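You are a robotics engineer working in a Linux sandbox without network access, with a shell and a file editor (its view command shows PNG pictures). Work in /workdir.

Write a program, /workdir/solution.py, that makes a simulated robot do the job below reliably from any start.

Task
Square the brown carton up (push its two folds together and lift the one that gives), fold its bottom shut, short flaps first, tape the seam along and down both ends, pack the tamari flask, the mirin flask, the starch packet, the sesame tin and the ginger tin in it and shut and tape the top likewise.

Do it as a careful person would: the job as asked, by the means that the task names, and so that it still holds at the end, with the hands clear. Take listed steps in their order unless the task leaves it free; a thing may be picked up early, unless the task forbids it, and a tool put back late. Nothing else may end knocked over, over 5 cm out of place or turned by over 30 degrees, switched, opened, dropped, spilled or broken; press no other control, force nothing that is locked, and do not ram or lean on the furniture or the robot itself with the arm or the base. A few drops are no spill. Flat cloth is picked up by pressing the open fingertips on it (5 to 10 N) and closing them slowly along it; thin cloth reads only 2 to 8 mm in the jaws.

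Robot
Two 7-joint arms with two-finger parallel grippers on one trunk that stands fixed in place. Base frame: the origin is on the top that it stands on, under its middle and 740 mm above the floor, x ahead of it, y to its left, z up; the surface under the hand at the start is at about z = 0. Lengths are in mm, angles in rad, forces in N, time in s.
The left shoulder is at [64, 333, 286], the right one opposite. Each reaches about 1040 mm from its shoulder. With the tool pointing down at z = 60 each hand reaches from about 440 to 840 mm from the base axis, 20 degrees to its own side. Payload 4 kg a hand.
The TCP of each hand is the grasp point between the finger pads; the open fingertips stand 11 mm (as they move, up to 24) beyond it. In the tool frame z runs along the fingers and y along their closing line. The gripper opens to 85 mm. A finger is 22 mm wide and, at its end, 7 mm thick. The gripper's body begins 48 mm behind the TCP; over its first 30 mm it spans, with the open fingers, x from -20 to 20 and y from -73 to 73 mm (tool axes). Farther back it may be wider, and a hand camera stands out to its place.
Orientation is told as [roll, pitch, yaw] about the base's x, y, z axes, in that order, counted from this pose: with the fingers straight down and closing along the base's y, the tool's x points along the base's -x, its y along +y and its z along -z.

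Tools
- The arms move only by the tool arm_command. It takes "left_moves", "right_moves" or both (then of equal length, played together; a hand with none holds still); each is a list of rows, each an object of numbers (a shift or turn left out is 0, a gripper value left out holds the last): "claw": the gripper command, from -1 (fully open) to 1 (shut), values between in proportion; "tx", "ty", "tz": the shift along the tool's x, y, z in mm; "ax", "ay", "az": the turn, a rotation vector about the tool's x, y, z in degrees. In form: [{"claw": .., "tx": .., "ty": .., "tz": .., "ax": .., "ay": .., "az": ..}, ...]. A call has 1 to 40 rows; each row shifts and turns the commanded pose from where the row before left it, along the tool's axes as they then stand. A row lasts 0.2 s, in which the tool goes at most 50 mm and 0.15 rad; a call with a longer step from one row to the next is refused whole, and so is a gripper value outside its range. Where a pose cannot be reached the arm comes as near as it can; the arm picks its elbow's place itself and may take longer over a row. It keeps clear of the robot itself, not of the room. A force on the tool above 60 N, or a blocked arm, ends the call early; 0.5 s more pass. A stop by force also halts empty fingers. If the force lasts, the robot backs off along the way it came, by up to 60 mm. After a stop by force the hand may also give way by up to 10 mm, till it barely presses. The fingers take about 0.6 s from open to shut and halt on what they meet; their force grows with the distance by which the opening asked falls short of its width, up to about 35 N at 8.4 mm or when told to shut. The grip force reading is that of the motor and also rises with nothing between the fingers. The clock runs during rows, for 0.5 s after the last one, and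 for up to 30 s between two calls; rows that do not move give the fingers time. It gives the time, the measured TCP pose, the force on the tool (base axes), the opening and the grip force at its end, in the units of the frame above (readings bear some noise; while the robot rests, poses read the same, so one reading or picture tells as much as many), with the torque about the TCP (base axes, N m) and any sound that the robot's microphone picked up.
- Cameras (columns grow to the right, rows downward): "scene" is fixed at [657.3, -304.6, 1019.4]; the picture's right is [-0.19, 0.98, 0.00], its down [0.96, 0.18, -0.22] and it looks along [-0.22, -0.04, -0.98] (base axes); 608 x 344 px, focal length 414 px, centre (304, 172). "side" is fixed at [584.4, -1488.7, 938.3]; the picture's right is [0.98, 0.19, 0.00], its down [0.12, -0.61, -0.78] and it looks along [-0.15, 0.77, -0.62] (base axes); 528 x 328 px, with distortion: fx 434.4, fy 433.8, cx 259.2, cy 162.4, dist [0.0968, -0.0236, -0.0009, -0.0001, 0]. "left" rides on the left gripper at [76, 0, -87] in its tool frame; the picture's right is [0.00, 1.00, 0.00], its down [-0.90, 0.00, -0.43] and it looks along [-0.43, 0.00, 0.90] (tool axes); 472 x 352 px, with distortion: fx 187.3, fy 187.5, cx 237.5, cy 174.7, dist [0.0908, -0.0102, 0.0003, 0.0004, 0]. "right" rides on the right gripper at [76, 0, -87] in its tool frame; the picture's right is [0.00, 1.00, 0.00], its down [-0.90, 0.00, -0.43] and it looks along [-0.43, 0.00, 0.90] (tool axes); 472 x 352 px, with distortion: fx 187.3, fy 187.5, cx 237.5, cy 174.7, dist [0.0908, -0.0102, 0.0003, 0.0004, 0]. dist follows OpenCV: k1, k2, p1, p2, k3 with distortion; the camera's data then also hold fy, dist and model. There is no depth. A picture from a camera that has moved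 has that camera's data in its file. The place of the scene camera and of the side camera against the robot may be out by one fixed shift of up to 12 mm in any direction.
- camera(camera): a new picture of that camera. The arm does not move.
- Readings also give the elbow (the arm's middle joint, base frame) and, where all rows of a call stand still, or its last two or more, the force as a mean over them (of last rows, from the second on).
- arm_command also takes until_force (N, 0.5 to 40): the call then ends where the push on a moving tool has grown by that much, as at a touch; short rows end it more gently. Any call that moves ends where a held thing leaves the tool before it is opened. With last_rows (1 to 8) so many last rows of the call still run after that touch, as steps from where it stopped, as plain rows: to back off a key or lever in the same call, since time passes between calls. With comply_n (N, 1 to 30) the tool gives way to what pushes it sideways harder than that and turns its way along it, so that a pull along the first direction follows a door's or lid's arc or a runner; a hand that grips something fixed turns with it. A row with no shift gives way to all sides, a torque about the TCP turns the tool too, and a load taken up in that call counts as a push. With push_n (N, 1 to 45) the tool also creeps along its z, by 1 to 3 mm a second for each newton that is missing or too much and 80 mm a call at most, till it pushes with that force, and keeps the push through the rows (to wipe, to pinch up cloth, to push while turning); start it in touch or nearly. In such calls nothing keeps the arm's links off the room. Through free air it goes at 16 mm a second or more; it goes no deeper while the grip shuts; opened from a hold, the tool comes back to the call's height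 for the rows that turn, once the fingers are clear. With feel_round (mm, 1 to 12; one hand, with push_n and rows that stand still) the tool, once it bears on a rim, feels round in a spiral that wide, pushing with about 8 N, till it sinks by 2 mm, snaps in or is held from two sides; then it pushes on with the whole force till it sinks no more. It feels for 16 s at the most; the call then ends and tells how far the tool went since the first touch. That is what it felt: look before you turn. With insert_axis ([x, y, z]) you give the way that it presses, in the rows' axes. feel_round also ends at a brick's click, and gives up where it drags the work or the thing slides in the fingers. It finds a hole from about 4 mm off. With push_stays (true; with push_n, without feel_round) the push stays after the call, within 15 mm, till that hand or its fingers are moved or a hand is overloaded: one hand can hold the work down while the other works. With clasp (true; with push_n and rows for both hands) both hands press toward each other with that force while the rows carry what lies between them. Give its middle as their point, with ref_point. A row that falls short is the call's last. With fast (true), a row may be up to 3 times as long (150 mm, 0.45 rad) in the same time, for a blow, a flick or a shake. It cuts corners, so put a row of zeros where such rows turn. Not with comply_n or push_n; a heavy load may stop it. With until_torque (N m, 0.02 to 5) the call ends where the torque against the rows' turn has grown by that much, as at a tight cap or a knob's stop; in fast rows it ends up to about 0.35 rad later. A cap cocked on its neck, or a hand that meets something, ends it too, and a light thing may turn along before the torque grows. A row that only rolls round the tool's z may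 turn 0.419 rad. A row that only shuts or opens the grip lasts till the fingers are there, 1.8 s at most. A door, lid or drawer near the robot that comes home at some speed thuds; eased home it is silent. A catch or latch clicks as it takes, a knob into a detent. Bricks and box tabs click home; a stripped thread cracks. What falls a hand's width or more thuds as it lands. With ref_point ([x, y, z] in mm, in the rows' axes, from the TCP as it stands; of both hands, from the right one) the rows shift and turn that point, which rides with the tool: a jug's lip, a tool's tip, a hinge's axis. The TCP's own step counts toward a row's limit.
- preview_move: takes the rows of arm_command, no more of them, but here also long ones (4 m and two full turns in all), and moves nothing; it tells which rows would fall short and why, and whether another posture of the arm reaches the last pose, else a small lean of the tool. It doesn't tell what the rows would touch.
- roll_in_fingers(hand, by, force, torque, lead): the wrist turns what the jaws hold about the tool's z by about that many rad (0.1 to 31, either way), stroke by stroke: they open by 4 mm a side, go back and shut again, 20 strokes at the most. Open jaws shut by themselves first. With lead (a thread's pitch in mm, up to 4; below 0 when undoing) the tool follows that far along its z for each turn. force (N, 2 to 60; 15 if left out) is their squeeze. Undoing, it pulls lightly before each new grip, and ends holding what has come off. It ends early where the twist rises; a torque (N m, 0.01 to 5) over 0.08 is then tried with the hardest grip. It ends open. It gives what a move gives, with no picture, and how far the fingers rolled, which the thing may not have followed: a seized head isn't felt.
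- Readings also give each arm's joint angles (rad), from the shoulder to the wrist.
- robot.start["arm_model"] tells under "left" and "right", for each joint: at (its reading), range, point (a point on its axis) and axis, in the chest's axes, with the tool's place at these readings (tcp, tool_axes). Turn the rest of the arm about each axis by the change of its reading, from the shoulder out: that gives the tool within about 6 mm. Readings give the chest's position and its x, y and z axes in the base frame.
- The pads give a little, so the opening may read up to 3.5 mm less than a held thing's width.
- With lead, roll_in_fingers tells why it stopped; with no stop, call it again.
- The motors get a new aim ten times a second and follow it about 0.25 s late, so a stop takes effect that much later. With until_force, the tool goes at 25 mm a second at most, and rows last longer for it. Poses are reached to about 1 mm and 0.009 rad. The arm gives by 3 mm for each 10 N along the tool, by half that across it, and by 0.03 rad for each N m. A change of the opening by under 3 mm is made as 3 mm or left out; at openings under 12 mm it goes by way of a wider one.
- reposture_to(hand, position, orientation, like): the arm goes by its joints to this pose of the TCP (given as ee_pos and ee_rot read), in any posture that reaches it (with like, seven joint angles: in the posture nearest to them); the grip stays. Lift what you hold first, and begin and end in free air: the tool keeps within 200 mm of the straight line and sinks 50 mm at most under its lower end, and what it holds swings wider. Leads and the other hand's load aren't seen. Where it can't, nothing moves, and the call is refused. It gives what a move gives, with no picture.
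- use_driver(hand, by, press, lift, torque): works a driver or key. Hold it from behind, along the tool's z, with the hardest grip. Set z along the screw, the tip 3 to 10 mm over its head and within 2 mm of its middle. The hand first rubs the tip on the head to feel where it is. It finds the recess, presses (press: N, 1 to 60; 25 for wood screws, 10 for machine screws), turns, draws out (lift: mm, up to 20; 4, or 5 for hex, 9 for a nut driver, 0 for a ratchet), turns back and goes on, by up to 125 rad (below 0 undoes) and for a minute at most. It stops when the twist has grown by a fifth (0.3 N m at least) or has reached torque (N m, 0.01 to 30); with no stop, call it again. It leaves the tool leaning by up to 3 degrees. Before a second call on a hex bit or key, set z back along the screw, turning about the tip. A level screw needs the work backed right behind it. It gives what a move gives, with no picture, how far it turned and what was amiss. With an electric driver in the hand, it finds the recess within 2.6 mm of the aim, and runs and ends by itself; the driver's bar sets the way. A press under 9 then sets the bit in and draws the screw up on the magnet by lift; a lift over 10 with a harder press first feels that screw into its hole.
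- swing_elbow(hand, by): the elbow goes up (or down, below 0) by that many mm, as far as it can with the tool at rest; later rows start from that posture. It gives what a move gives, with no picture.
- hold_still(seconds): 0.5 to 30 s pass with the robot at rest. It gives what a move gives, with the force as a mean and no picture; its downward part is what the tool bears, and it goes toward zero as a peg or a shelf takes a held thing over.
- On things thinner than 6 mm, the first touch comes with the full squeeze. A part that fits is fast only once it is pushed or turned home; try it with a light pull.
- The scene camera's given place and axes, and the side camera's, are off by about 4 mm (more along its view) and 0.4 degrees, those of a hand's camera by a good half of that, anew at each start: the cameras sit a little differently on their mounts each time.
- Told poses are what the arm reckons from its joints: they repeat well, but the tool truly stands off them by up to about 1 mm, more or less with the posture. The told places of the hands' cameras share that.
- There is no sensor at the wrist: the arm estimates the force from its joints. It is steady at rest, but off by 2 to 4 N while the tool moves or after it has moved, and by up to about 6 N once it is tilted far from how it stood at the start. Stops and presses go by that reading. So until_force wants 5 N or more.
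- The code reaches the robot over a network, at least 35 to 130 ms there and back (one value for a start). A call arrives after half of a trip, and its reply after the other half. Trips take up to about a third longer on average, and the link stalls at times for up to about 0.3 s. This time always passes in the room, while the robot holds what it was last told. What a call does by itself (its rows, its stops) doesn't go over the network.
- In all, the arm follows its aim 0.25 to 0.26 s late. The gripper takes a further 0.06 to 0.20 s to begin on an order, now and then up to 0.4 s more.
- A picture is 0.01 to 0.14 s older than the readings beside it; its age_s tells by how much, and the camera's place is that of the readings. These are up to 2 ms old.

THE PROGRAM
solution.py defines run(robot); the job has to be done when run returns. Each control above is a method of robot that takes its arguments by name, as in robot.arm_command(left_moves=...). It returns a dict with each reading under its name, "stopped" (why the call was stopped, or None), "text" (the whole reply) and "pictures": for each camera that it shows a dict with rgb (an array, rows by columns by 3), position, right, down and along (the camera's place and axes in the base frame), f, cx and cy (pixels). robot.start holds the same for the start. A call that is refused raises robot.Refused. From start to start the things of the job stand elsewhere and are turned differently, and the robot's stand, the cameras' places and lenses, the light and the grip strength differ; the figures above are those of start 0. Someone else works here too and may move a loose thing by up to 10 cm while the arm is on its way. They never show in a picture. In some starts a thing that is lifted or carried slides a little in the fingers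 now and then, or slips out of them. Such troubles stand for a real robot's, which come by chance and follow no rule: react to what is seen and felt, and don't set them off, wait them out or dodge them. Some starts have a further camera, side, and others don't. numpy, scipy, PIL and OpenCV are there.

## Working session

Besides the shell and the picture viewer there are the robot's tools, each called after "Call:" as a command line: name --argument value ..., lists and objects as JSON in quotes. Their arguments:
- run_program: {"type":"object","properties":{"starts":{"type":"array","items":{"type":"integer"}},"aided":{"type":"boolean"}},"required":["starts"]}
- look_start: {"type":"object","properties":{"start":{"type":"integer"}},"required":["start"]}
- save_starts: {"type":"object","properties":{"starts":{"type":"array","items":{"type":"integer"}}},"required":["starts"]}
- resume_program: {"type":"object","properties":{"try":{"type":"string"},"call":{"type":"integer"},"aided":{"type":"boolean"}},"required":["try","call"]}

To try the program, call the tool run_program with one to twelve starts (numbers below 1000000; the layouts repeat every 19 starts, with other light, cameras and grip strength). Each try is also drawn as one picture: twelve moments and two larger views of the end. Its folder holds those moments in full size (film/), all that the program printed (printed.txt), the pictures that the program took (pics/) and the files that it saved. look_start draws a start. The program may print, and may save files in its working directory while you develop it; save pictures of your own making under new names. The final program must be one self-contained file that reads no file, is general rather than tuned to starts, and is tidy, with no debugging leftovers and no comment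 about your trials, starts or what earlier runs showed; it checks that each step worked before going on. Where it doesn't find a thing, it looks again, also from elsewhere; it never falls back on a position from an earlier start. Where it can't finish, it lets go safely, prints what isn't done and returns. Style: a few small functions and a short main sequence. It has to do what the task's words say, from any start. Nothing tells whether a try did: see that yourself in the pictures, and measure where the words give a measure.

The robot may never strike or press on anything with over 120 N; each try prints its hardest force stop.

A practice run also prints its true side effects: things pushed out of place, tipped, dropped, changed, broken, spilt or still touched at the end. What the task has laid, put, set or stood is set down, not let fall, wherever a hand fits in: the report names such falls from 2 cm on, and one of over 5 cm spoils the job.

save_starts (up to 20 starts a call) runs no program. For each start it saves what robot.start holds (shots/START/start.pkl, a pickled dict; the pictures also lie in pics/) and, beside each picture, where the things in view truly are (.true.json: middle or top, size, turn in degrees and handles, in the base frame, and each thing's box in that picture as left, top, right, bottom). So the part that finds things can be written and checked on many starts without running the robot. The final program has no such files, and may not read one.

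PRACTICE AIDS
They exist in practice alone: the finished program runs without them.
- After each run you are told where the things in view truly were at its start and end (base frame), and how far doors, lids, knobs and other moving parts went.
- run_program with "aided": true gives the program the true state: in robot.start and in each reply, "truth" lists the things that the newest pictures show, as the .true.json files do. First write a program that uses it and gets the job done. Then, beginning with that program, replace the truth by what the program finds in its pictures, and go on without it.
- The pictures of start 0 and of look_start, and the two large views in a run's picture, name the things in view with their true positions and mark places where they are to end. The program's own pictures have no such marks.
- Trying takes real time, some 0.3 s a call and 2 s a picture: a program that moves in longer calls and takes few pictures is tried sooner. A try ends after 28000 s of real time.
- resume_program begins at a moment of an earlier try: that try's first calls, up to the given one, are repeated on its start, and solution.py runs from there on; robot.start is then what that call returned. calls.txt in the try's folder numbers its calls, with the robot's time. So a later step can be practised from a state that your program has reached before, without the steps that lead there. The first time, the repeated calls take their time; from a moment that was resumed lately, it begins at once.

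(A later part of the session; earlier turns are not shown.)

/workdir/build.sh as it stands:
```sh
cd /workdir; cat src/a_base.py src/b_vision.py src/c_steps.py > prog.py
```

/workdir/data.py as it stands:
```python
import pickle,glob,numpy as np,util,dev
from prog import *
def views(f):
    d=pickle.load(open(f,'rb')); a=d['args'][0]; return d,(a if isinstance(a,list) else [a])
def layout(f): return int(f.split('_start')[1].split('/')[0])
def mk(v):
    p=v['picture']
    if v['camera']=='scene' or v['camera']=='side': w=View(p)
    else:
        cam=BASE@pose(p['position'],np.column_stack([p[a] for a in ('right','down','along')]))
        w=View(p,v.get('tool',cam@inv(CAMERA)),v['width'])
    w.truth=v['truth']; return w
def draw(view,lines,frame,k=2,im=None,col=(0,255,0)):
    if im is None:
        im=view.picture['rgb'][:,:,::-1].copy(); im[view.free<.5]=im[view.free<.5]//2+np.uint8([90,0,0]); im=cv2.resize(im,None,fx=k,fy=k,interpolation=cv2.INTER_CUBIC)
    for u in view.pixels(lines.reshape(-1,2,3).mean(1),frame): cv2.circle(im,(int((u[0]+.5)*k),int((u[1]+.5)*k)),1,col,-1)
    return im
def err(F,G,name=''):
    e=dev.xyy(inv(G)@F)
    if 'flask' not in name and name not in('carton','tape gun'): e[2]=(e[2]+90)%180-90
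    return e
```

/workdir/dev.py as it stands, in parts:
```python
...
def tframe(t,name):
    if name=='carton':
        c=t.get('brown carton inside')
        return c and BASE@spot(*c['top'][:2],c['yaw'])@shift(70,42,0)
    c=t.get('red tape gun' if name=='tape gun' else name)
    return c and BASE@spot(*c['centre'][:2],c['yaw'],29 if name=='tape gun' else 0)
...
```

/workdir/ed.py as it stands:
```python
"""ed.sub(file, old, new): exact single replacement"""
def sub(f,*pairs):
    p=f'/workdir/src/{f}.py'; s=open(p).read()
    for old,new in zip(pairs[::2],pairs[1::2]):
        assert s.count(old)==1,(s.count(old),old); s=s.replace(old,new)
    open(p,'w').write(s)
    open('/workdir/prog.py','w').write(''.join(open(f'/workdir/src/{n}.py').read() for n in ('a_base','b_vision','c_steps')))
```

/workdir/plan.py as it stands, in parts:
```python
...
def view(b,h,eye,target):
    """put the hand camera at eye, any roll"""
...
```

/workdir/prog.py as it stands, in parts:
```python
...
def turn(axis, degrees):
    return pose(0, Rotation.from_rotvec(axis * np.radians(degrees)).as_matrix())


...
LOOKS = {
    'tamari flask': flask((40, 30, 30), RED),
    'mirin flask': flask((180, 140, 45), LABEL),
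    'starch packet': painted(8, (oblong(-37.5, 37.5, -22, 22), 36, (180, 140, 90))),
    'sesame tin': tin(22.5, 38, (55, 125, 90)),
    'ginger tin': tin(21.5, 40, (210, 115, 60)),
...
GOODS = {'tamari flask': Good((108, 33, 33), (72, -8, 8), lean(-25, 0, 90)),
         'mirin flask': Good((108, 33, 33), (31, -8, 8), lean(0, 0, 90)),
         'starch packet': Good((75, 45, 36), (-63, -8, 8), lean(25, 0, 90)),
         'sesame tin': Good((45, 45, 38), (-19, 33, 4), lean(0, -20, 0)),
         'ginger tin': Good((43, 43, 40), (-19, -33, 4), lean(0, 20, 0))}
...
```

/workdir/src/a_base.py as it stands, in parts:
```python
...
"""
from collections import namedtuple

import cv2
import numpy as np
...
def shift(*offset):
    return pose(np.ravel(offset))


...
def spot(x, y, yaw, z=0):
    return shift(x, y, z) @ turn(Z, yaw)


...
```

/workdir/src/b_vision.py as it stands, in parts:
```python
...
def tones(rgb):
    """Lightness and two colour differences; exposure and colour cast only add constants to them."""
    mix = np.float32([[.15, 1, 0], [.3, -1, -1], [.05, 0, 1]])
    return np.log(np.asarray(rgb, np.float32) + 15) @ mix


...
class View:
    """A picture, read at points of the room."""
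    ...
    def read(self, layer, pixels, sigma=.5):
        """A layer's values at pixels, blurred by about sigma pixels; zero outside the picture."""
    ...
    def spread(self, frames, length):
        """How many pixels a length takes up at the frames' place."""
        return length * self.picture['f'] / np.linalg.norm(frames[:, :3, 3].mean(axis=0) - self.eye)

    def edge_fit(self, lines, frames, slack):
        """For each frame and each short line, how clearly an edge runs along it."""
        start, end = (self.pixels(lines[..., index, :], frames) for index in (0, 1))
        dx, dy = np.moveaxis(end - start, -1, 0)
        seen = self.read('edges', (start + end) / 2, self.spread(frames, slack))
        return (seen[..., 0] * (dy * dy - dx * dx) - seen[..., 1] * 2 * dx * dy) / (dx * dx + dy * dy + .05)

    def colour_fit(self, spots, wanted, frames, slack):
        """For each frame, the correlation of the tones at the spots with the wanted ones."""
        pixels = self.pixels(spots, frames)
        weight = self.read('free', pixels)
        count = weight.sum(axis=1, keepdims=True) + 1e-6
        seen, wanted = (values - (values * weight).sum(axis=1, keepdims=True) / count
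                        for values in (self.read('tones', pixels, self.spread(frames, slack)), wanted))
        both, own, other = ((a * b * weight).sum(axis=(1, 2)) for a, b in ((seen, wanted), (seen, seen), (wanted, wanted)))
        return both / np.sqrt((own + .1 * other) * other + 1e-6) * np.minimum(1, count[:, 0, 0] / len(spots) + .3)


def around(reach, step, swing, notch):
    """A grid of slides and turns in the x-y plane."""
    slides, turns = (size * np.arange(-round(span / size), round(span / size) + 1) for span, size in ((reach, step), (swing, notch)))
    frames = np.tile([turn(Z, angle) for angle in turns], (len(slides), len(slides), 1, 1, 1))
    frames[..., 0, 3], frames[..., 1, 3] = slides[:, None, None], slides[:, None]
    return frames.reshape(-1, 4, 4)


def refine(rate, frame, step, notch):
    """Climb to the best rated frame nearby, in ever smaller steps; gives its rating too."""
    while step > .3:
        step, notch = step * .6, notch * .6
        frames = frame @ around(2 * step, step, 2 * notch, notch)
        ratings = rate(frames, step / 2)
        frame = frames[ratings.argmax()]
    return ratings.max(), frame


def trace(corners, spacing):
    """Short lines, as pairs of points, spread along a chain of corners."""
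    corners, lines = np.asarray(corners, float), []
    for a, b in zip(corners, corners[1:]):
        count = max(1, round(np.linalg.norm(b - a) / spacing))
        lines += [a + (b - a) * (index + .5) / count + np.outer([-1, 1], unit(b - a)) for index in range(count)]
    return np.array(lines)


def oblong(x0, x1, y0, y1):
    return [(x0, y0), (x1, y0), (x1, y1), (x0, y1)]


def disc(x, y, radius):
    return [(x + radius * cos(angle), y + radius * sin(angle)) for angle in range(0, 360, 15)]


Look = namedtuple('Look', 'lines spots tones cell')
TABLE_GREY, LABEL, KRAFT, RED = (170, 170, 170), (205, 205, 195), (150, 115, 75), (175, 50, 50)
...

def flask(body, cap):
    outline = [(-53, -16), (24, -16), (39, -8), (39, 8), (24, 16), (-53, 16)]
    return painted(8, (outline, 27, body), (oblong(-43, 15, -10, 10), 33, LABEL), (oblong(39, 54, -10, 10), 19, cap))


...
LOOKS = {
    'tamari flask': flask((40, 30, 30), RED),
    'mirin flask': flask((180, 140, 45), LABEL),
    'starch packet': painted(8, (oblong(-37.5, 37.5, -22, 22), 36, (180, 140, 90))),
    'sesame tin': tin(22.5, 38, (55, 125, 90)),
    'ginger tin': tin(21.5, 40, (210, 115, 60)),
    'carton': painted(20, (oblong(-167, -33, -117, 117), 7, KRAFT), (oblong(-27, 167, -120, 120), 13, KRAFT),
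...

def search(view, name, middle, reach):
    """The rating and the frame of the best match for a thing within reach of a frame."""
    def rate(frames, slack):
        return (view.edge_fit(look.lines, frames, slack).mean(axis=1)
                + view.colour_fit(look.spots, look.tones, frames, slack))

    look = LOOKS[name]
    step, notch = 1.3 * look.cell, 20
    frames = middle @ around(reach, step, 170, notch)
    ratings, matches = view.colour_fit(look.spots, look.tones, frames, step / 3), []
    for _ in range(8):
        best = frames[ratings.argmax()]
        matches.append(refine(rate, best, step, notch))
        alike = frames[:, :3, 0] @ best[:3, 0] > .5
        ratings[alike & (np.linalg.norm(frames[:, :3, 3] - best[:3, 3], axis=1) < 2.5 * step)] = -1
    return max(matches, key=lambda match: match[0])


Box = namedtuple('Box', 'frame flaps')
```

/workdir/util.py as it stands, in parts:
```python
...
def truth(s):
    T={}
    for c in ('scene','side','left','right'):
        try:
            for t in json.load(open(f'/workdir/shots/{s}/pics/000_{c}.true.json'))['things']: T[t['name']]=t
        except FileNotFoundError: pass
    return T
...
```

```bash
cd /workdir; python - <<'E'
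from data import *
import cv2
ims=[]
for k,n,i in ((0,'tamari flask',2),(15,'tamari flask',2),(2,'mirin flask',2),(9,'starch packet',2),(0,'starch packet',5),(2,'starch packet',5)):
    fs=sorted(glob.glob(f'/workdir/runs/061_start{k}/see/*.pkl')); t=util.truth(k%19); v=mk(views(fs[i])[1][0]); G=dev.tframe(t,n); lk=LOOKS[n]
    s,F=search(v,n,shift(560,-20,0) if i==2 else G,270 if i==2 else 110)
    def rate(fr,sl): return v.edge_fit(lk.lines,fr,sl).mean(1)+v.colour_fit(lk.spots,lk.tones,fr,sl)
    s2,F2=refine(rate,G,3,3)
    print(k,n,[(round(float(v.edge_fit(lk.lines,f[None],.2).mean()),2),round(float(v.colour_fit(lk.spots,lk.tones,f[None],.2)[0]),2),round(float(v.colour_fit(lk.spots,lk.tones,f[None],3.5)[0]),2)) for f in (F,F2)])
    ims.append(draw(v,lk.lines,F2,1.4,draw(v,lk.lines,F,1.4,col=(0,0,255))))
cv2.imwrite('v/a.png',np.vstack([np.hstack(ims[:3]),np.hstack(ims[3:])]))
E
```

```text
0 tamari flask [(0.19, 0.61, 0.61), (1.08, 0.61, 0.54)]
15 tamari flask [(0.14, 0.58, 0.58), (0.91, 0.39, 0.38)]
2 mirin flask [(0.6, 0.31, 0.3), (0.77, 0.26, 0.22)]
9 starch packet [(0.83, 0.42, 0.42), (1.28, 0.02, 0.02)]
0 starch packet [(0.66, 0.5, 0.5), (1.26, 0.21, 0.19)]
2 starch packet [(1.09, 0.39, 0.41), (1.09, 0.38, 0.42)]
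```

View /workdir/v/a.png

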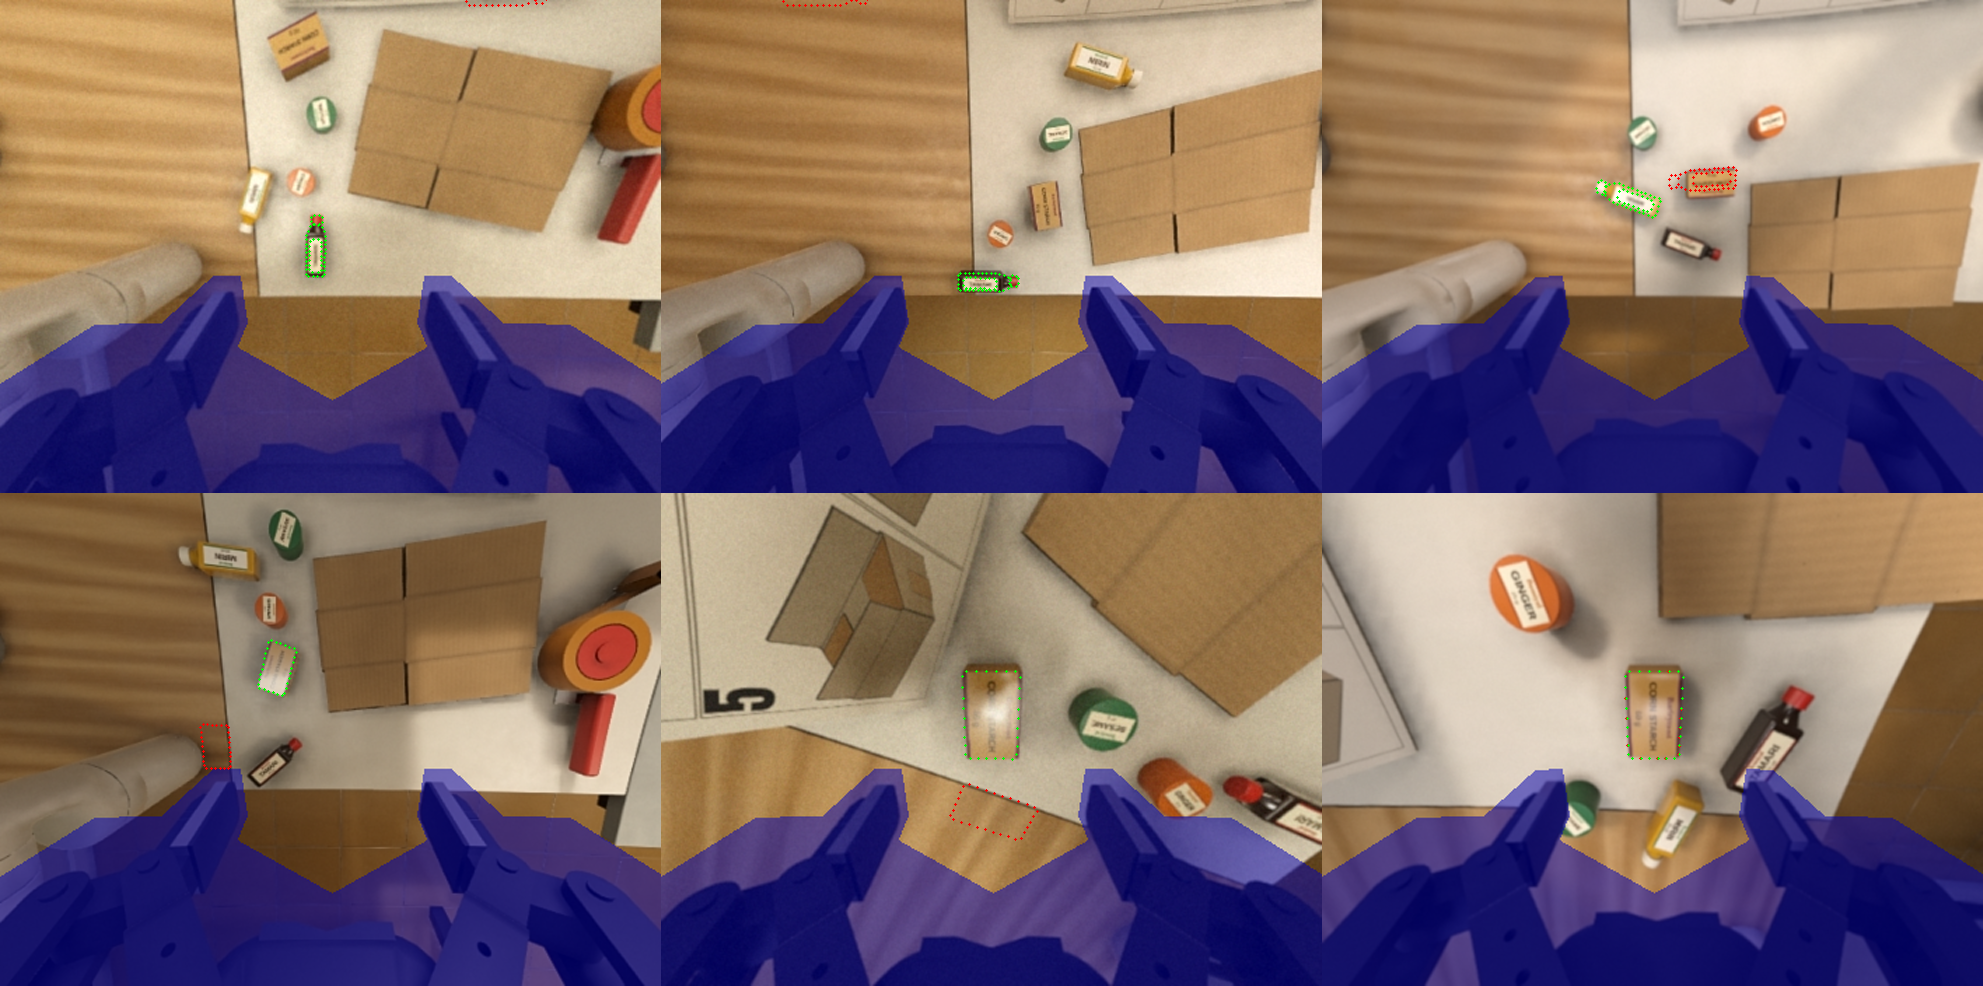

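```bash
cd /workdir; python - <<'E'
from ed import sub
s=open('src/b_vision.py').read()
a=s.index('def refine('); b=s.index('def trace(')
s=s[:a]+'''def best_frame(rate, middle, reach, step, swing, notch):
    """The best rated frame near a given one, and its rating; the leaders of each round go on to a finer one."""
    frames = middle @ around(reach, step, swing, notch)
    while True:
        ratings = rate(frames, step / 3)
        leaders = np.argsort(-ratings)[:len(frames) // 80 + 4]
        if step < .5:
            return frames[leaders[0]], ratings[leaders[0]]
        step, notch = step * .55, notch * .55
        frames = (frames[leaders, None] @ around(step, step, notch, notch)).reshape(-1, 4, 4)


'''+s[b:]
a=s.index('def search('); b=s.index("Box = namedtuple")
s=s[:a]+'''def likeness(view, look, frames, slack):
    return (view.edge_fit(look.lines, frames, slack).mean(axis=1)
            + view.colour_fit(look.spots, look.tones, frames, slack) / 2)


def search(view, name, middle, reach):
    """The best match for a thing within reach of a frame, however it is turned."""
    look = LOOKS[name]
    return best_frame(partial(likeness, view, look), middle, reach, 1.2 * look.cell, 180, 20)


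'''+s[b:]
s=s.replace("""        return (seen[..., 0] * (dy * dy - dx * dx) - seen[..., 1] * 2 * dx * dy) / (dx * dx + dy * dy + .05)""",
"""        along = seen[..., 0] * (dy * dy - dx * dx) - seen[..., 1] * 2 * dx * dy
        return np.tanh(along / (dx * dx + dy * dy + .05))""")
s=s.replace("np.minimum(1, count[:, 0, 0] / len(spots) + .3)","np.minimum(1, 1.25 * count[:, 0, 0] / len(spots))")
open('src/b_vision.py','w').write(s)
sub('a_base',"from collections import namedtuple\n","from collections import namedtuple\nfrom functools import partial\n")
E
cat > /tmp/t1.py <<'E'
import sys,time; sys.path.insert(0,'/workdir')
from data import *
from multiprocessing import Pool
def f(r,G,n): return f'{r[1]:.2f} {str(err(r[0],G,n).round().astype(int)):16}'
def one(k):
    o=[]
    fs=sorted(glob.glob(f'/workdir/runs/061_start{k}/see/*.pkl')); t=util.truth(k%19)
    sv,sc=map(mk,views(fs[2])[1]); s1=mk(views(fs[1])[1][0]); t0=time.time()
    for n,fi in zip(GOODS,fs[3:]):
        G=dev.tframe(t,n)
        o.append(f'{k:2} {n[:6]} '+' | '.join([f(search(v,n,shift(560,-20,0),270),G,n) for v in (sv,s1,sc)]+[f(search(mk(views(fi)[1][0]),n,G@shift(7,-5,0),110),G,n)]))
    G=dev.tframe(t,'carton'); o.append(f'{k:2} carton '+' | '.join(f(search(v,'carton',shift(800,-50,0),270),G,'carton') for v in (sv,s1,sc)))
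    r=[search(v,'tape gun',shift(1050,0,29),270) for v in (mk(views(fs[0])[1][0]),s1,sc)]; o.append(f'{k:2} gun '+' | '.join(f'{s:.2f} {dev.xyy(F)}' for F,s in r)+f' t {time.time()-t0:.1f}')
    return '\n'.join(o)
print('\n'.join(Pool(2).map(one,(0,2,6,9,15,23))))
E
OMP_NUM_THREADS=1 python /tmp/t1.py
```

```text
 0 tamari 1.05 [-1  0  0]       | 0.82 [-2  1 -1]       | 1.09 [-14  14   0]    | 1.09 [-1  0  0]      
 0 mirin  0.81 [  36  122 -161] | 0.83 [ 2 -3  1]       | 0.89 [19 -8  0]       | 0.80 [ 5 -1  0]      
 0 starch 1.08 [ 2 -2  0]       | 0.88 [-6 18  0]       | 0.79 [-104   68   52] | 0.93 [ 1 -2 -1]      
 0 sesame 0.98 [1 2 0]          | 1.02 [ 1  3 -2]       | 0.97 [-11  17   0]    | 1.04 [0 2 0]         
 0 ginger 0.86 [ 0 -2 -2]       | 0.97 [ 2 -2  0]       | 1.02 [18 -8  1]       | 1.10 [ 1 -2  0]      
 0 carton 1.00 [-2 -1 -1]       | 1.03 [-2 -2  0]       | 1.08 [-12 -16  -1]   
 0 gun 1.08 [1008.4    8.    80. ] | 0.99 [1010.2    8.2   80.4] | 1.06 [997.   -5.1  80.4] t 28.4
 2 tamari 0.96 [ 1 -1  1]       | 0.99 [3 0 1]          | 1.06 [-1 -3  1]       | 1.08 [-2  0  0]      
 2 mirin  0.76 [-134   40 -180] | 0.79 [-3  1  0]       | 0.83 [-131   43  180] | 0.88 [ 3 -1  0]      
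 2 starch 1.13 [3 2 0]          | 0.83 [-1  1  0]       | 1.07 [2 1 0]          | 0.93 [ 2 -1  1]      
 2 sesame 0.90 [1 4 2]          | 0.99 [-1  6  3]       | 0.90 [2 2 2]          | 0.98 [0 0 0]         
 2 ginger 1.06 [2 3 0]          | 0.94 [1 4 0]          | 0.90 [3 3 2]          | 1.11 [2 0 1]         
 2 carton 0.85 [-2 -2  0]       | 0.91 [-1 -3  0]       | 1.00 [-4 -3  0]      
 2 gun 0.98 [1112.3   39.8   95.5] | 0.90 [1109.3   39.3   95.7] | 1.07 [1109.5   39.2   95. ] t 28.4
 6 tamari 1.00 [-2  1  0]       | 1.10 [-2 -1  0]       | 0.98 [-18  16   1]    | 1.21 [-1  2  0]      
 6 mirin  0.88 [ 0  1 -1]       | 0.86 [ 0  0 -1]       | 0.72 [-94  50 -91]    | 1.13 [-2  2 -1]      
 6 starch 1.10 [-1 -2  0]       | 1.13 [ 2 -1  1]       | 0.85 [212 199   9]    | 1.10 [0 3 0]         
 6 sesame 0.89 [ 0 -2 -1]       | 1.02 [ 1 -1  0]       | 0.45 [-165   21   35] | 1.11 [-2 -1  4]      
 6 ginger 1.07 [1 3 1]          | 1.10 [-1  2  2]       | 0.59 [220 117  45]    | 1.21 [2 0 0]         
 6 carton 1.07 [-2  6  0]       | 1.05 [-2  1  0]       | 1.06 [10 26  1]      
 6 gun 1.13 [987.8  25.   79.5] | 0.93 [986.1  25.   80. ] | 0.98 [967.3  41.8  79.6] t 28.9
 9 tamari 1.05 [-3  0  1]       | 1.04 [-3  0  1]       | 0.97 [  4 -10   1]    | 1.13 [-2  2  0]      
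 9 mirin  0.87 [1 2 0]          | 0.88 [ -29    2 -179] | 0.83 [-11   3   1]    | 0.93 [ 2 -3  0]      
 9 starch 0.79 [-2  1  2]       | 1.06 [-1  1 -1]       | 1.16 [  0 -13   1]    | 1.17 [-1  1  1]      
 9 sesame 1.06 [ 4  0 -2]       | 0.92 [4 2 1]          | 1.05 [ 0 11  1]       | 1.08 [ 1 -1 -1]      
 9 ginger 1.07 [ 3  0 -1]       | 1.14 [ 3  1 -2]       | 1.07 [ 5 11 -1]       | 1.14 [ 0 -2 -1]      
 9 carton 1.11 [-4 -5 -1]       | 1.12 [-2 -5 -1]       | 1.09 [10 -7 -1]      
 9 gun 1.21 [954.6 -55.7  90.5] | 1.11 [952.3 -56.6  90.5] | 1.01 [968.3 -58.1  90.6] t 29.1
15 tamari 0.81 [-1  2  1]       | 0.85 [0 0 1]          | 0.91 [-6  6  0]       | 1.07 [-2 -1  0]      
15 mirin  0.77 [-3 -1 -3]       | 1.00 [-2 -1  0]       | 0.88 [-8  5  1]       | 1.14 [-2 -1  1]      
15 starch 1.12 [-1  1  0]       | 0.69 [ 83 101   1]    | 1.12 [-7 -5  0]       | 1.06 [ 0  0 -1]      
15 sesame 1.03 [ 1  0 -1]       | 0.98 [ 1  2 -1]       | 0.95 [ 4 -7  1]       | 1.06 [1 1 1]         
15 ginger 1.02 [1 0 2]          | 1.02 [0 0 2]          | 1.04 [ 8 -3  0]       | 1.14 [0 1 2]         
15 carton 1.09 [-3  1  0]       | 1.12 [-2  0 -1]       | 1.17 [-4  7  0]      
15 gun 1.08 [1122.8    7.3   98.4] | 0.89 [1120.3    7.9   98.4] | 1.07 [1120.5   15.    98.4] t 28.0
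23 tamari 1.00 [ 1  0 -1]       | 0.98 [ 3 -1  0]       | 0.87 [ 0 -5  1]       | 1.05 [4 1 0]         
23 mirin  1.03 [ 1  1 -1]       | 0.94 [ 2 -1 -1]       | 0.84 [-2 -4  1]       | 0.96 [ 3 -1 -1]      
23 starch 0.88 [16 -1 -4]       | 0.82 [224 117  61]    | 0.74 [-2  6  0]       | 0.99 [-1 -1  2]      
23 sesame 1.01 [-2  0  0]       | 1.05 [0 1 0]          | 0.81 [1 3 4]          | 1.10 [-2 -1  1]      
23 ginger 1.04 [-2  0  0]       | 1.17 [-1  1  2]       | 0.84 [1 4 1]          | 1.16 [-2  0  0]      
23 carton 1.06 [-3 -3 -1]       | 1.02 [-2 -1 -1]       | 0.98 [-1  5  0]      
23 gun 0.97 [1023.4   38.    89.9] | 0.94 [1022.2   38.2   90. ] | 0.96 [1025.2   46.4   90.5] t 27.2
```

```bash
cd /workdir; python - <<'E'
from ed import sub
s=open('src/b_vision.py').read()
a=s.index('    def colour_fit('); b=s.index('def around(')
s=s[:a]+'''    def colour_fit(self, look, frames, slack):
        """For each frame, the correlation of the tones seen at a look's spots with its own."""
        pixels = self.pixels(look.spots, frames)
        seen, weights = self.read('tones', pixels, self.spread(frames, slack)), self.read('free', pixels)[..., 0] * look.weights
        total = weights.sum(axis=1) + 1e-6
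        means = np.einsum('fs,fsc->fc', weights, seen), weights @ look.tones
        both, own, other = (np.einsum('fs,fsc,fsc->f', weights, a, np.broadcast_to(b, seen.shape), optimize=False)
                            for a, b in ((seen, look.tones), (seen, seen), (np.broadcast_to(look.tones, seen.shape), look.tones)))
        both, own, other = (value - (means[i] * means[j]).sum(axis=1) / total for value, i, j in ((both, 0, 1), (own, 0, 0), (other, 1, 1)))
        return both / np.sqrt(np.maximum((own + .1 * other) * other, 1e-3)) * np.minimum(1, 1.25 * total / look.weights.sum())


'''+s[b:]
a=s.index('Look = namedtuple'); b=s.index('def flask(')
s=s[:a]+'''Look = namedtuple('Look', 'lines spots tones weights cell')
TABLE_GREY, LABEL, KRAFT, RED = (170, 170, 170), (205, 205, 195), (150, 115, 75), (175, 50, 50)


def painted(cell, *faces, floor=0):
    """How a thing looks from above; each face is an outline, a height and a colour, painted in turn."""
    spots, colours, weights = [], [], []
    for x, y in around(12 * cell, cell, 0, 1)[:, :2, 3]:
        depths = [cv2.pointPolygonTest(np.float32(outline), (x, y), True) for outline, _, _ in faces]
        layers = [(floor, TABLE_GREY, .25), *((*face[1:], 1) for face, depth in zip(faces, depths) if depth > 0)]
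        if max(depths) > -1.5 * cell:
            spots.append((x, y, layers[-1][0]))
            colours.append(layers[-1][1])
            weights.append(layers[-1][2])
    lines = [trace([(*corner, height) for corner in (*outline, outline[0])], cell) for outline, height, _ in faces]
    return Look(np.vstack(lines), np.array(spots), tones(colours), np.float32(weights), cell)


'''+s[b:]
s=s.replace("return painted(8, (outline, 27, body)","return painted(6.7, (outline, 29, body)")
a=s.index('def likeness('); b=s.index("Box = namedtuple")
s=s[:a]+'''def likeness(views, look, frames, slack):
    return np.mean([view.edge_fit(look.lines, frames, slack).mean(axis=1) + view.colour_fit(look, frames, slack) * CW
                    for view in views], axis=0)
CW=.7

def search(views, name, middle, reach):
    """The best match for a thing within reach of a frame, however it is turned."""
    look = LOOKS[name]
    return best_frame(partial(likeness, views, look), middle, reach, 1.4 * look.cell, 180, 20)


'''+s[b:]
open('src/b_vision.py','w').write(s)
sub('a_base')
E
cat > /tmp/t1.py <<'E'
import sys,time; sys.path.insert(0,'/workdir')
from data import *
import prog as P
from multiprocessing import Pool
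def parts(vs,n,F): lk=LOOKS[n]; return '(%.2f %.2f)'%(np.mean([v.edge_fit(lk.lines,F[None],.2).mean() for v in vs]),np.mean([v.colour_fit(lk,F[None],.2)[0] for v in vs]))
def hide(vs,n,G):
    import copy; o=[]
    for v in vs:
        w=copy.copy(v); w.layers={}; m=np.ones_like(v.free); l,wd,h=GOODS[n].size
        u=v.pixels([(x*l*.55,y*wd*.6,z) for x in (-1,1) for y in (-1,1) for z in (0,h)],G); cv2.fillConvexPoly(m,cv2.convexHull(u.astype(np.int32)),0)
        w.free=v.free*m; w.edges=v.edges*m[...,None]; o.append(w)
    return o
def f(vs,n,M,r,G):
    F,s=search(vs,n,M,r); F2,s2=search(hide(vs,n,G),n,M,r)
    return f'{s:.2f} {parts(vs,n,F)} {str(err(F,G,n).round().astype(int)):14} next {s2:.2f} {parts(vs,n,F2)}'
def one(k):
    o=[]
    fs=sorted(glob.glob(f'/workdir/runs/061_start{k}/see/*.pkl')); t=util.truth(k%19)
    sv,sc=map(mk,views(fs[2])[1]); s1=mk(views(fs[1])[1][0]); t0=time.time()
    for n,fi in zip(GOODS,fs[3:]):
        G=dev.tframe(t,n)
        o.append(f'{n[:6]} {k:2} '+f([sv,s1],n,shift(560,-20,0),250,G)+' | '+f([mk(views(fi)[1][0])],n,G@shift(7,-5,0),110,G))
    return o
print('\n'.join(sorted(sum(Pool(2).map(one,(0,2,6,9,15,23)),[]))))
E
time OMP_NUM_THREADS=1 python /tmp/t1.py
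```

```text
ginger  0 1.05 (0.62 0.62) [ 1 -2  0]     next 0.71 (0.72 -0.02) | 1.29 (0.81 0.69) [ 1 -2  1]     next 0.69 (0.32 0.52)
ginger  2 1.15 (0.70 0.64) [ 1  4 -1]     next 0.60 (0.64 -0.06) | 1.31 (0.80 0.73) [2 0 1]        next 0.51 (0.29 0.32)
ginger  6 1.23 (0.75 0.68) [0 2 2]        next 0.64 (0.66 -0.03) | 1.46 (0.87 0.85) [2 0 1]        next 0.54 (0.29 0.34)
ginger  9 1.27 (0.75 0.74) [ 3  0 -2]     next 0.57 (0.26 0.45) | 1.35 (0.82 0.76) [ 0 -2  0]     next 0.71 (0.81 -0.15)
ginger 15 1.20 (0.71 0.69) [0 0 2]        next 0.73 (0.76 -0.03) | 1.37 (0.83 0.78) [0 1 1]        next 0.56 (0.23 0.46)
ginger 23 1.29 (0.78 0.73) [-1  0  1]     next 0.68 (0.73 -0.06) | 1.37 (0.86 0.72) [-1  0  0]     next 0.70 (0.78 -0.11)
mirin   0 1.00 (0.60 0.57) [ 2 -2  1]     next 0.74 (0.65 0.12) | 1.10 (0.54 0.79) [ -25   -1 -180] next 0.50 (0.34 0.22)
mirin   2 0.93 (0.55 0.54) [-4  1  0]     next 0.73 (0.68 0.07) | 1.18 (0.68 0.72) [ 2 -1  0]     next 0.56 (0.35 0.30)
mirin   6 1.01 (0.61 0.57) [ 0  1 -1]     next 0.74 (0.67 0.10) | 1.40 (0.81 0.85) [-1  2 -1]     next 0.63 (0.49 0.19)
mirin   9 1.10 (0.61 0.69) [-1  3  0]     next 0.85 (0.73 0.17) | 1.19 (0.67 0.75) [ 2 -2  0]     next 0.52 (0.33 0.27)
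mirin  15 1.07 (0.62 0.65) [-2 -1  0]     next 0.69 (0.56 0.18) | 1.40 (0.82 0.83) [-2 -1  0]     next 0.55 (0.41 0.19)
mirin  23 1.18 (0.69 0.71) [1 0 0]        next 0.74 (0.67 0.10) | 1.17 (0.68 0.69) [2 0 0]        next 0.58 (0.26 0.46)
sesame  0 1.12 (0.73 0.55) [ 1  2 -1]     next 0.51 (0.45 0.08) | 1.20 (0.78 0.59) [0 2 0]        next 0.65 (0.77 -0.17)
sesame  2 1.02 (0.66 0.50) [0 5 2]        next 0.56 (0.70 -0.20) | 1.14 (0.70 0.63) [ 0  0 -1]     next 0.41 (0.34 0.10)
sesame  6 1.07 (0.66 0.58) [ 0 -1  0]     next 0.62 (0.76 -0.20) | 1.29 (0.77 0.75) [-2 -1  4]     next 0.47 (0.35 0.17)
sesame  9 1.13 (0.64 0.70) [4 2 1]        next 0.59 (0.76 -0.23) | 1.25 (0.81 0.63) [ 1 -1 -1]     next 0.60 (0.75 -0.23)
sesame 15 1.13 (0.76 0.53) [ 1  1 -1]     next 0.60 (0.72 -0.17) | 1.25 (0.81 0.63) [1 1 1]        next 0.48 (0.47 0.02)
sesame 23 1.15 (0.74 0.59) [-1  1 -2]     next 0.63 (0.77 -0.20) | 1.27 (0.82 0.64) [-2 -1  0]     next 0.64 (0.85 -0.29)
starch  0 1.09 (0.70 0.57) [ 2 -3  0]     next 0.70 (0.31 0.55) | 0.94 (0.82 0.17) [ 1 -2 -1]     next 0.77 (0.38 0.55)
starch  2 1.04 (0.73 0.43) [ 0  2 -1]     next 0.70 (0.43 0.39) | 1.00 (0.74 0.38) [ 2 -2  1]     next 0.85 (0.39 0.66)
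starch  6 1.23 (0.81 0.59) [ 2 -2  1]     next 0.73 (0.39 0.48) | 1.22 (0.83 0.56) [0 3 1]        next 0.78 (0.42 0.53)
starch  9 0.97 (0.79 0.27) [-1  1  1]     next 0.71 (0.31 0.57) | 1.30 (0.88 0.60) [-1  1  1]     next 0.86 (0.52 0.48)
starch 15 0.93 (0.73 0.29) [ 0  1 -1]     next 0.65 (0.29 0.52) | 1.18 (0.83 0.51) [0 0 0]        next 0.82 (0.46 0.51)
starch 23 0.79 (0.42 0.53) [16 -1 -4]     next 0.68 (0.27 0.58) | 1.05 (0.84 0.31) [-1 -1  1]     next 0.77 (0.46 0.44)
tamari  0 1.14 (0.64 0.70) [-2  2  0]     next 0.67 (0.60 0.10) | 1.32 (0.77 0.79) [-2  0  0]     next 0.66 (0.60 0.09)
tamari  2 1.15 (0.67 0.68) [2 0 1]        next 0.63 (0.55 0.12) | 1.30 (0.77 0.77) [-2  0  0]     next 0.69 (0.60 0.13)
tamari  6 1.22 (0.67 0.79) [-2  1  0]     next 0.67 (0.61 0.08) | 1.39 (0.84 0.79) [-1  2  0]     next 0.73 (0.64 0.12)
tamari  9 1.29 (0.73 0.80) [-3  1  1]     next 0.71 (0.61 0.14) | 1.41 (0.81 0.85) [-2  2  0]     next 0.51 (0.32 0.27)
tamari 15 1.05 (0.57 0.69) [0 1 1]        next 0.69 (0.62 0.10) | 1.32 (0.80 0.75) [-2 -1  0]     next 0.38 (0.35 0.06)
tamari 23 1.16 (0.68 0.69) [ 1  0 -1]     next 0.77 (0.68 0.12) | 1.31 (0.79 0.73) [2 1 0]        next 0.44 (0.30 0.14)
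real	0m39.965s
user	1m8.227s
sys	0m8.742s
```

```bash
cd /workdir; python - <<'E'
from data import *
import cv2
ims=[]
for k in (0,2,9,23):
  for n,i in (('mirin flask',4),):
    fs=sorted(glob.glob(f'/workdir/runs/061_start{k}/see/*.pkl')); t=util.truth(k%19); v=mk(views(fs[i])[1][0]); G=dev.tframe(t,n); lk=LOOKS[n]
    rs=[best_frame(partial(likeness,[v],lk),g,4,2,4,2) for g in (G,G@spot(-28,0,180))]
    print(k,[(round(float(s),2),round(float(v.edge_fit(lk.lines,f[None],.2).mean()),2),round(float(v.colour_fit(lk,f[None],.2)[0]),2)) for f,s in rs])
    im=draw(v,lk.lines,rs[0][0],4); c=(v.pixels([[0,0,20]],G)[0]*4).astype(int); e=np.linalg.norm(v.edges,axis=2); e=cv2.cvtColor(cv2.resize(np.uint8(np.clip(e*120,0,255)),None,fx=4,fy=4),cv2.COLOR_GRAY2BGR)
    ims.append(np.vstack([a[c[1]-240:c[1]+240,c[0]-150:c[0]+150] for a in (im,e)]))
cv2.imwrite('v/a.png',np.hstack(ims))
E
```

```text
0 [(1.09, 0.59, 0.72), (1.1, 0.55, 0.79)]
2 [(1.18, 0.68, 0.72), (0.98, 0.56, 0.6)]
9 [(1.19, 0.66, 0.75), (1.1, 0.61, 0.7)]
23 [(1.17, 0.68, 0.69), (1.14, 0.65, 0.7)]
```

View /workdir/v/a.png

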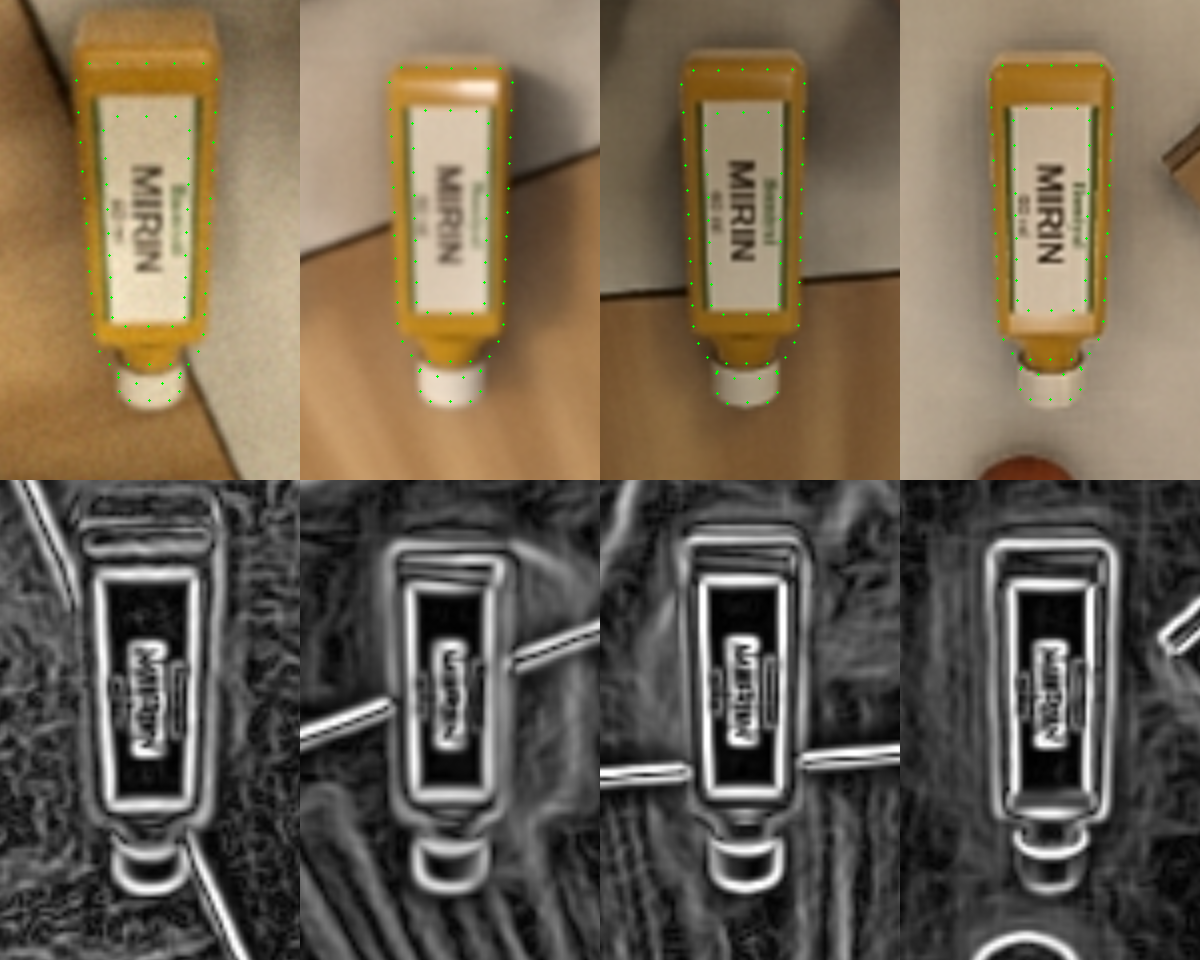

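```bash
cd /workdir; python - <<'E'
from ed import sub
sub('b_vision',"""    lines = [trace([(*corner, height) for corner in (*outline, outline[0])], cell) for outline, height, _ in faces]
""","""    lines = [trace([(*corner, height) for corner in (*outline, outline[0])], min(cell, cv2.arcLength(np.float32(outline), True) / 22))
             for outline, height, _ in faces]
""")
E
cat > /tmp/t2.py <<'E'
import sys,time; sys.path.insert(0,'/workdir')
from data import *
D=[]
for k in (0,2,6,9,15,23):
    fs=sorted(glob.glob(f'/workdir/runs/061_start{k}/see/*.pkl')); t=util.truth(k%19)
    for n,i in (('tamari flask',3),('mirin flask',4)): D.append([n,mk(views(fs[i])[1][0]),dev.tframe(t,n)])
def model(p,n):
    x0,x1,w,zb,n0,n1,nw0,nw1,zn,l0,l1,lw,c0,c1,cw,zc=p
    body,cap=((40,30,30),RED) if n[0]=='t' else ((180,140,45),LABEL)
    return painted(6.7,([(n0,-nw0),(n1,-nw1),(n1,nw1),(n0,nw0)],zn,body),(oblong(x0,x1,-w,w),zb,body),(oblong(l0,l1,-lw,lw),33,LABEL),(oblong(c0,c1,-cw,cw),zc,cap))
p=np.array([-54,24,16,28,26,39,11,8,20,-45,15,10,39,54,10,22.])
for it in range(3):
    M={n:model(p,n) for n in ('tamari flask','mirin flask')}
    Fs=[best_frame(partial(likeness,[v],M[n]),G,4,2,2,1)[0] for n,v,G in D]
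    print(np.mean([err(F,d[2],'flask') for F,d in zip(Fs,D)],0))
    def sc(p):
        lines=model(p,'t').lines; return np.mean([v.edge_fit(lines,F[None],.2).mean() for (n,v,G),F in zip(D,Fs)])
    for i in range(len(p)):
        c=[p+np.eye(len(p))[i]*d for d in (0,-1,1,-2,2,-.5,.5)]; p=max(c,key=sc)
    print(p,sc(p))
M={n:model(p,n) for n in ('tamari flask','mirin flask')}
for n,v,G in D: print(n,[round(float(best_frame(partial(likeness,[v],M[n]),g,4,2,4,2)[1]),2) for g in (G,G@spot(-28,0,180))])
E
OMP_NUM_THREADS=1 python /tmp/t2.py
```

```text
[ 0.5  0.1 -0.1]
[-54.5  23.   16.   28.   24.   38.5  11.5   7.5  22.  -44.   15.5  11.   39.5  54.   10.   22. ] 0.68765026
[ 0.4  0.1 -0.1]
[-54.5  23.5  16.   28.   22.   39.   13.5   7.5  22.  -44.5  16.   11.   39.5  54.   10.   22. ] 0.7165931
[ 0.4  0.  -0.2]
[-54.5  23.5  16.   28.   22.   39.   14.    7.5  22.  -44.5  16.   11.   39.5  54.   10.   22. ] 0.7201137
tamari flask [1.28, 0.85]
mirin flask [1.2, 0.98]
tamari flask [1.22, 0.78]
mirin flask [1.2, 0.93]
tamari flask [1.33, 0.82]
mirin flask [1.29, 0.99]
tamari flask [1.3, 0.85]
mirin flask [1.29, 0.98]
tamari flask [1.27, 0.87]
mirin flask [1.32, 1.01]
tamari flask [1.24, 0.91]
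mirin flask [1.23, 1.02]
```

```bash
cd /workdir; cat > /tmp/t2.py <<'E'
import sys,time; sys.path.insert(0,'/workdir')
from data import *
def cal(D,model,p,fixed=False):
    p=np.array(p,float)
    for it in range(3):
        M=model(p); Fs=[G if fixed and i==0 else best_frame(partial(likeness,[v],M),G,4,2,2,1)[0] for i,(v,G) in enumerate(D)]
        def sc(p):
            lines=model(p).lines; return np.mean([v.edge_fit(lines,F[None],.2).mean() for (v,G),F in zip(D,Fs)])
        for i in range(len(p)): p=max([p+np.eye(len(p))[i]*d for d in (0,-1,1,-2,2,-.5,.5,4,-4)],key=sc)
    print(p,round(float(sc(p)),2),'bias',np.mean([err(F,d[1],'flask') for F,d in zip(Fs,D)],0))
def data(n,i):
    return [(mk(views(sorted(glob.glob(f'/workdir/runs/061_start{k}/see/*.pkl'))[i])[1][0]),dev.tframe(util.truth(k%19),n)) for k in (0,2,6,9,15,23)]
cal(data('sesame tin',6),lambda p:painted(6,(disc(0,0,p[0]),38,(55,125,90)),(oblong(-p[1],p[1],-p[2],p[2]),38,LABEL)),[22.5,16,9])
cal(data('ginger tin',7),lambda p:painted(6,(disc(0,0,p[0]),40,(210,115,60)),(oblong(-p[1],p[1],-p[2],p[2]),40,LABEL)),[21.5,16,9])
cal(data('starch packet',5),lambda p:painted(8,(oblong(-p[0],p[0],-p[1],p[1]),36,(180,140,90))),[37.5,22])
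v=views('/workdir/runs/060_start11/see/063_locate.pkl')[1][0]; D=[(mk(v),dev.tframe(v['truth'],'tape gun'))]
for v in [mk(views('/workdir/runs/060_start11/see/068_locate.pkl')[1][0]),View(util.pk('/workdir/runs/052_start3/gun.pkl'))]+[d[0] for i in (0,1) for d in data('carton',i)]:
    D.append((v,search([v],'tape gun',shift(1050,0,29),150)[0]))
cal(D,lambda p:painted(14,(oblong(*p[:4]),p[4],RED),(disc(p[5],p[6],p[7]),p[8],(185,120,55)),(disc(p[5],p[6],p[9]),p[8],RED),(disc(p[10],p[11],p[12]),p[13],(45,45,45)),floor=-29),[-147,-20,-28,-7,12,36,10,53.5,25,37,142,-50.5,12,26],True)
E
OMP_NUM_THREADS=1 python /tmp/t2.py
```

```text
[22.5 17.5 10. ] 0.85 bias [-0.2  0.1  0.7]
[21.5 17.   9.5] 0.85 bias [ 0.9 -0.4  0.2]
[37.  20.5] 0.88 bias [ 0.4  0.6 -0.1]
[-150.   -23.   -29.5  -11.5   13.5   36.     9.5   53.5   26.    38.5  141.   -50.    11.5   26. ] 0.75 bias [ 0.4  0.6 -0.7]
```

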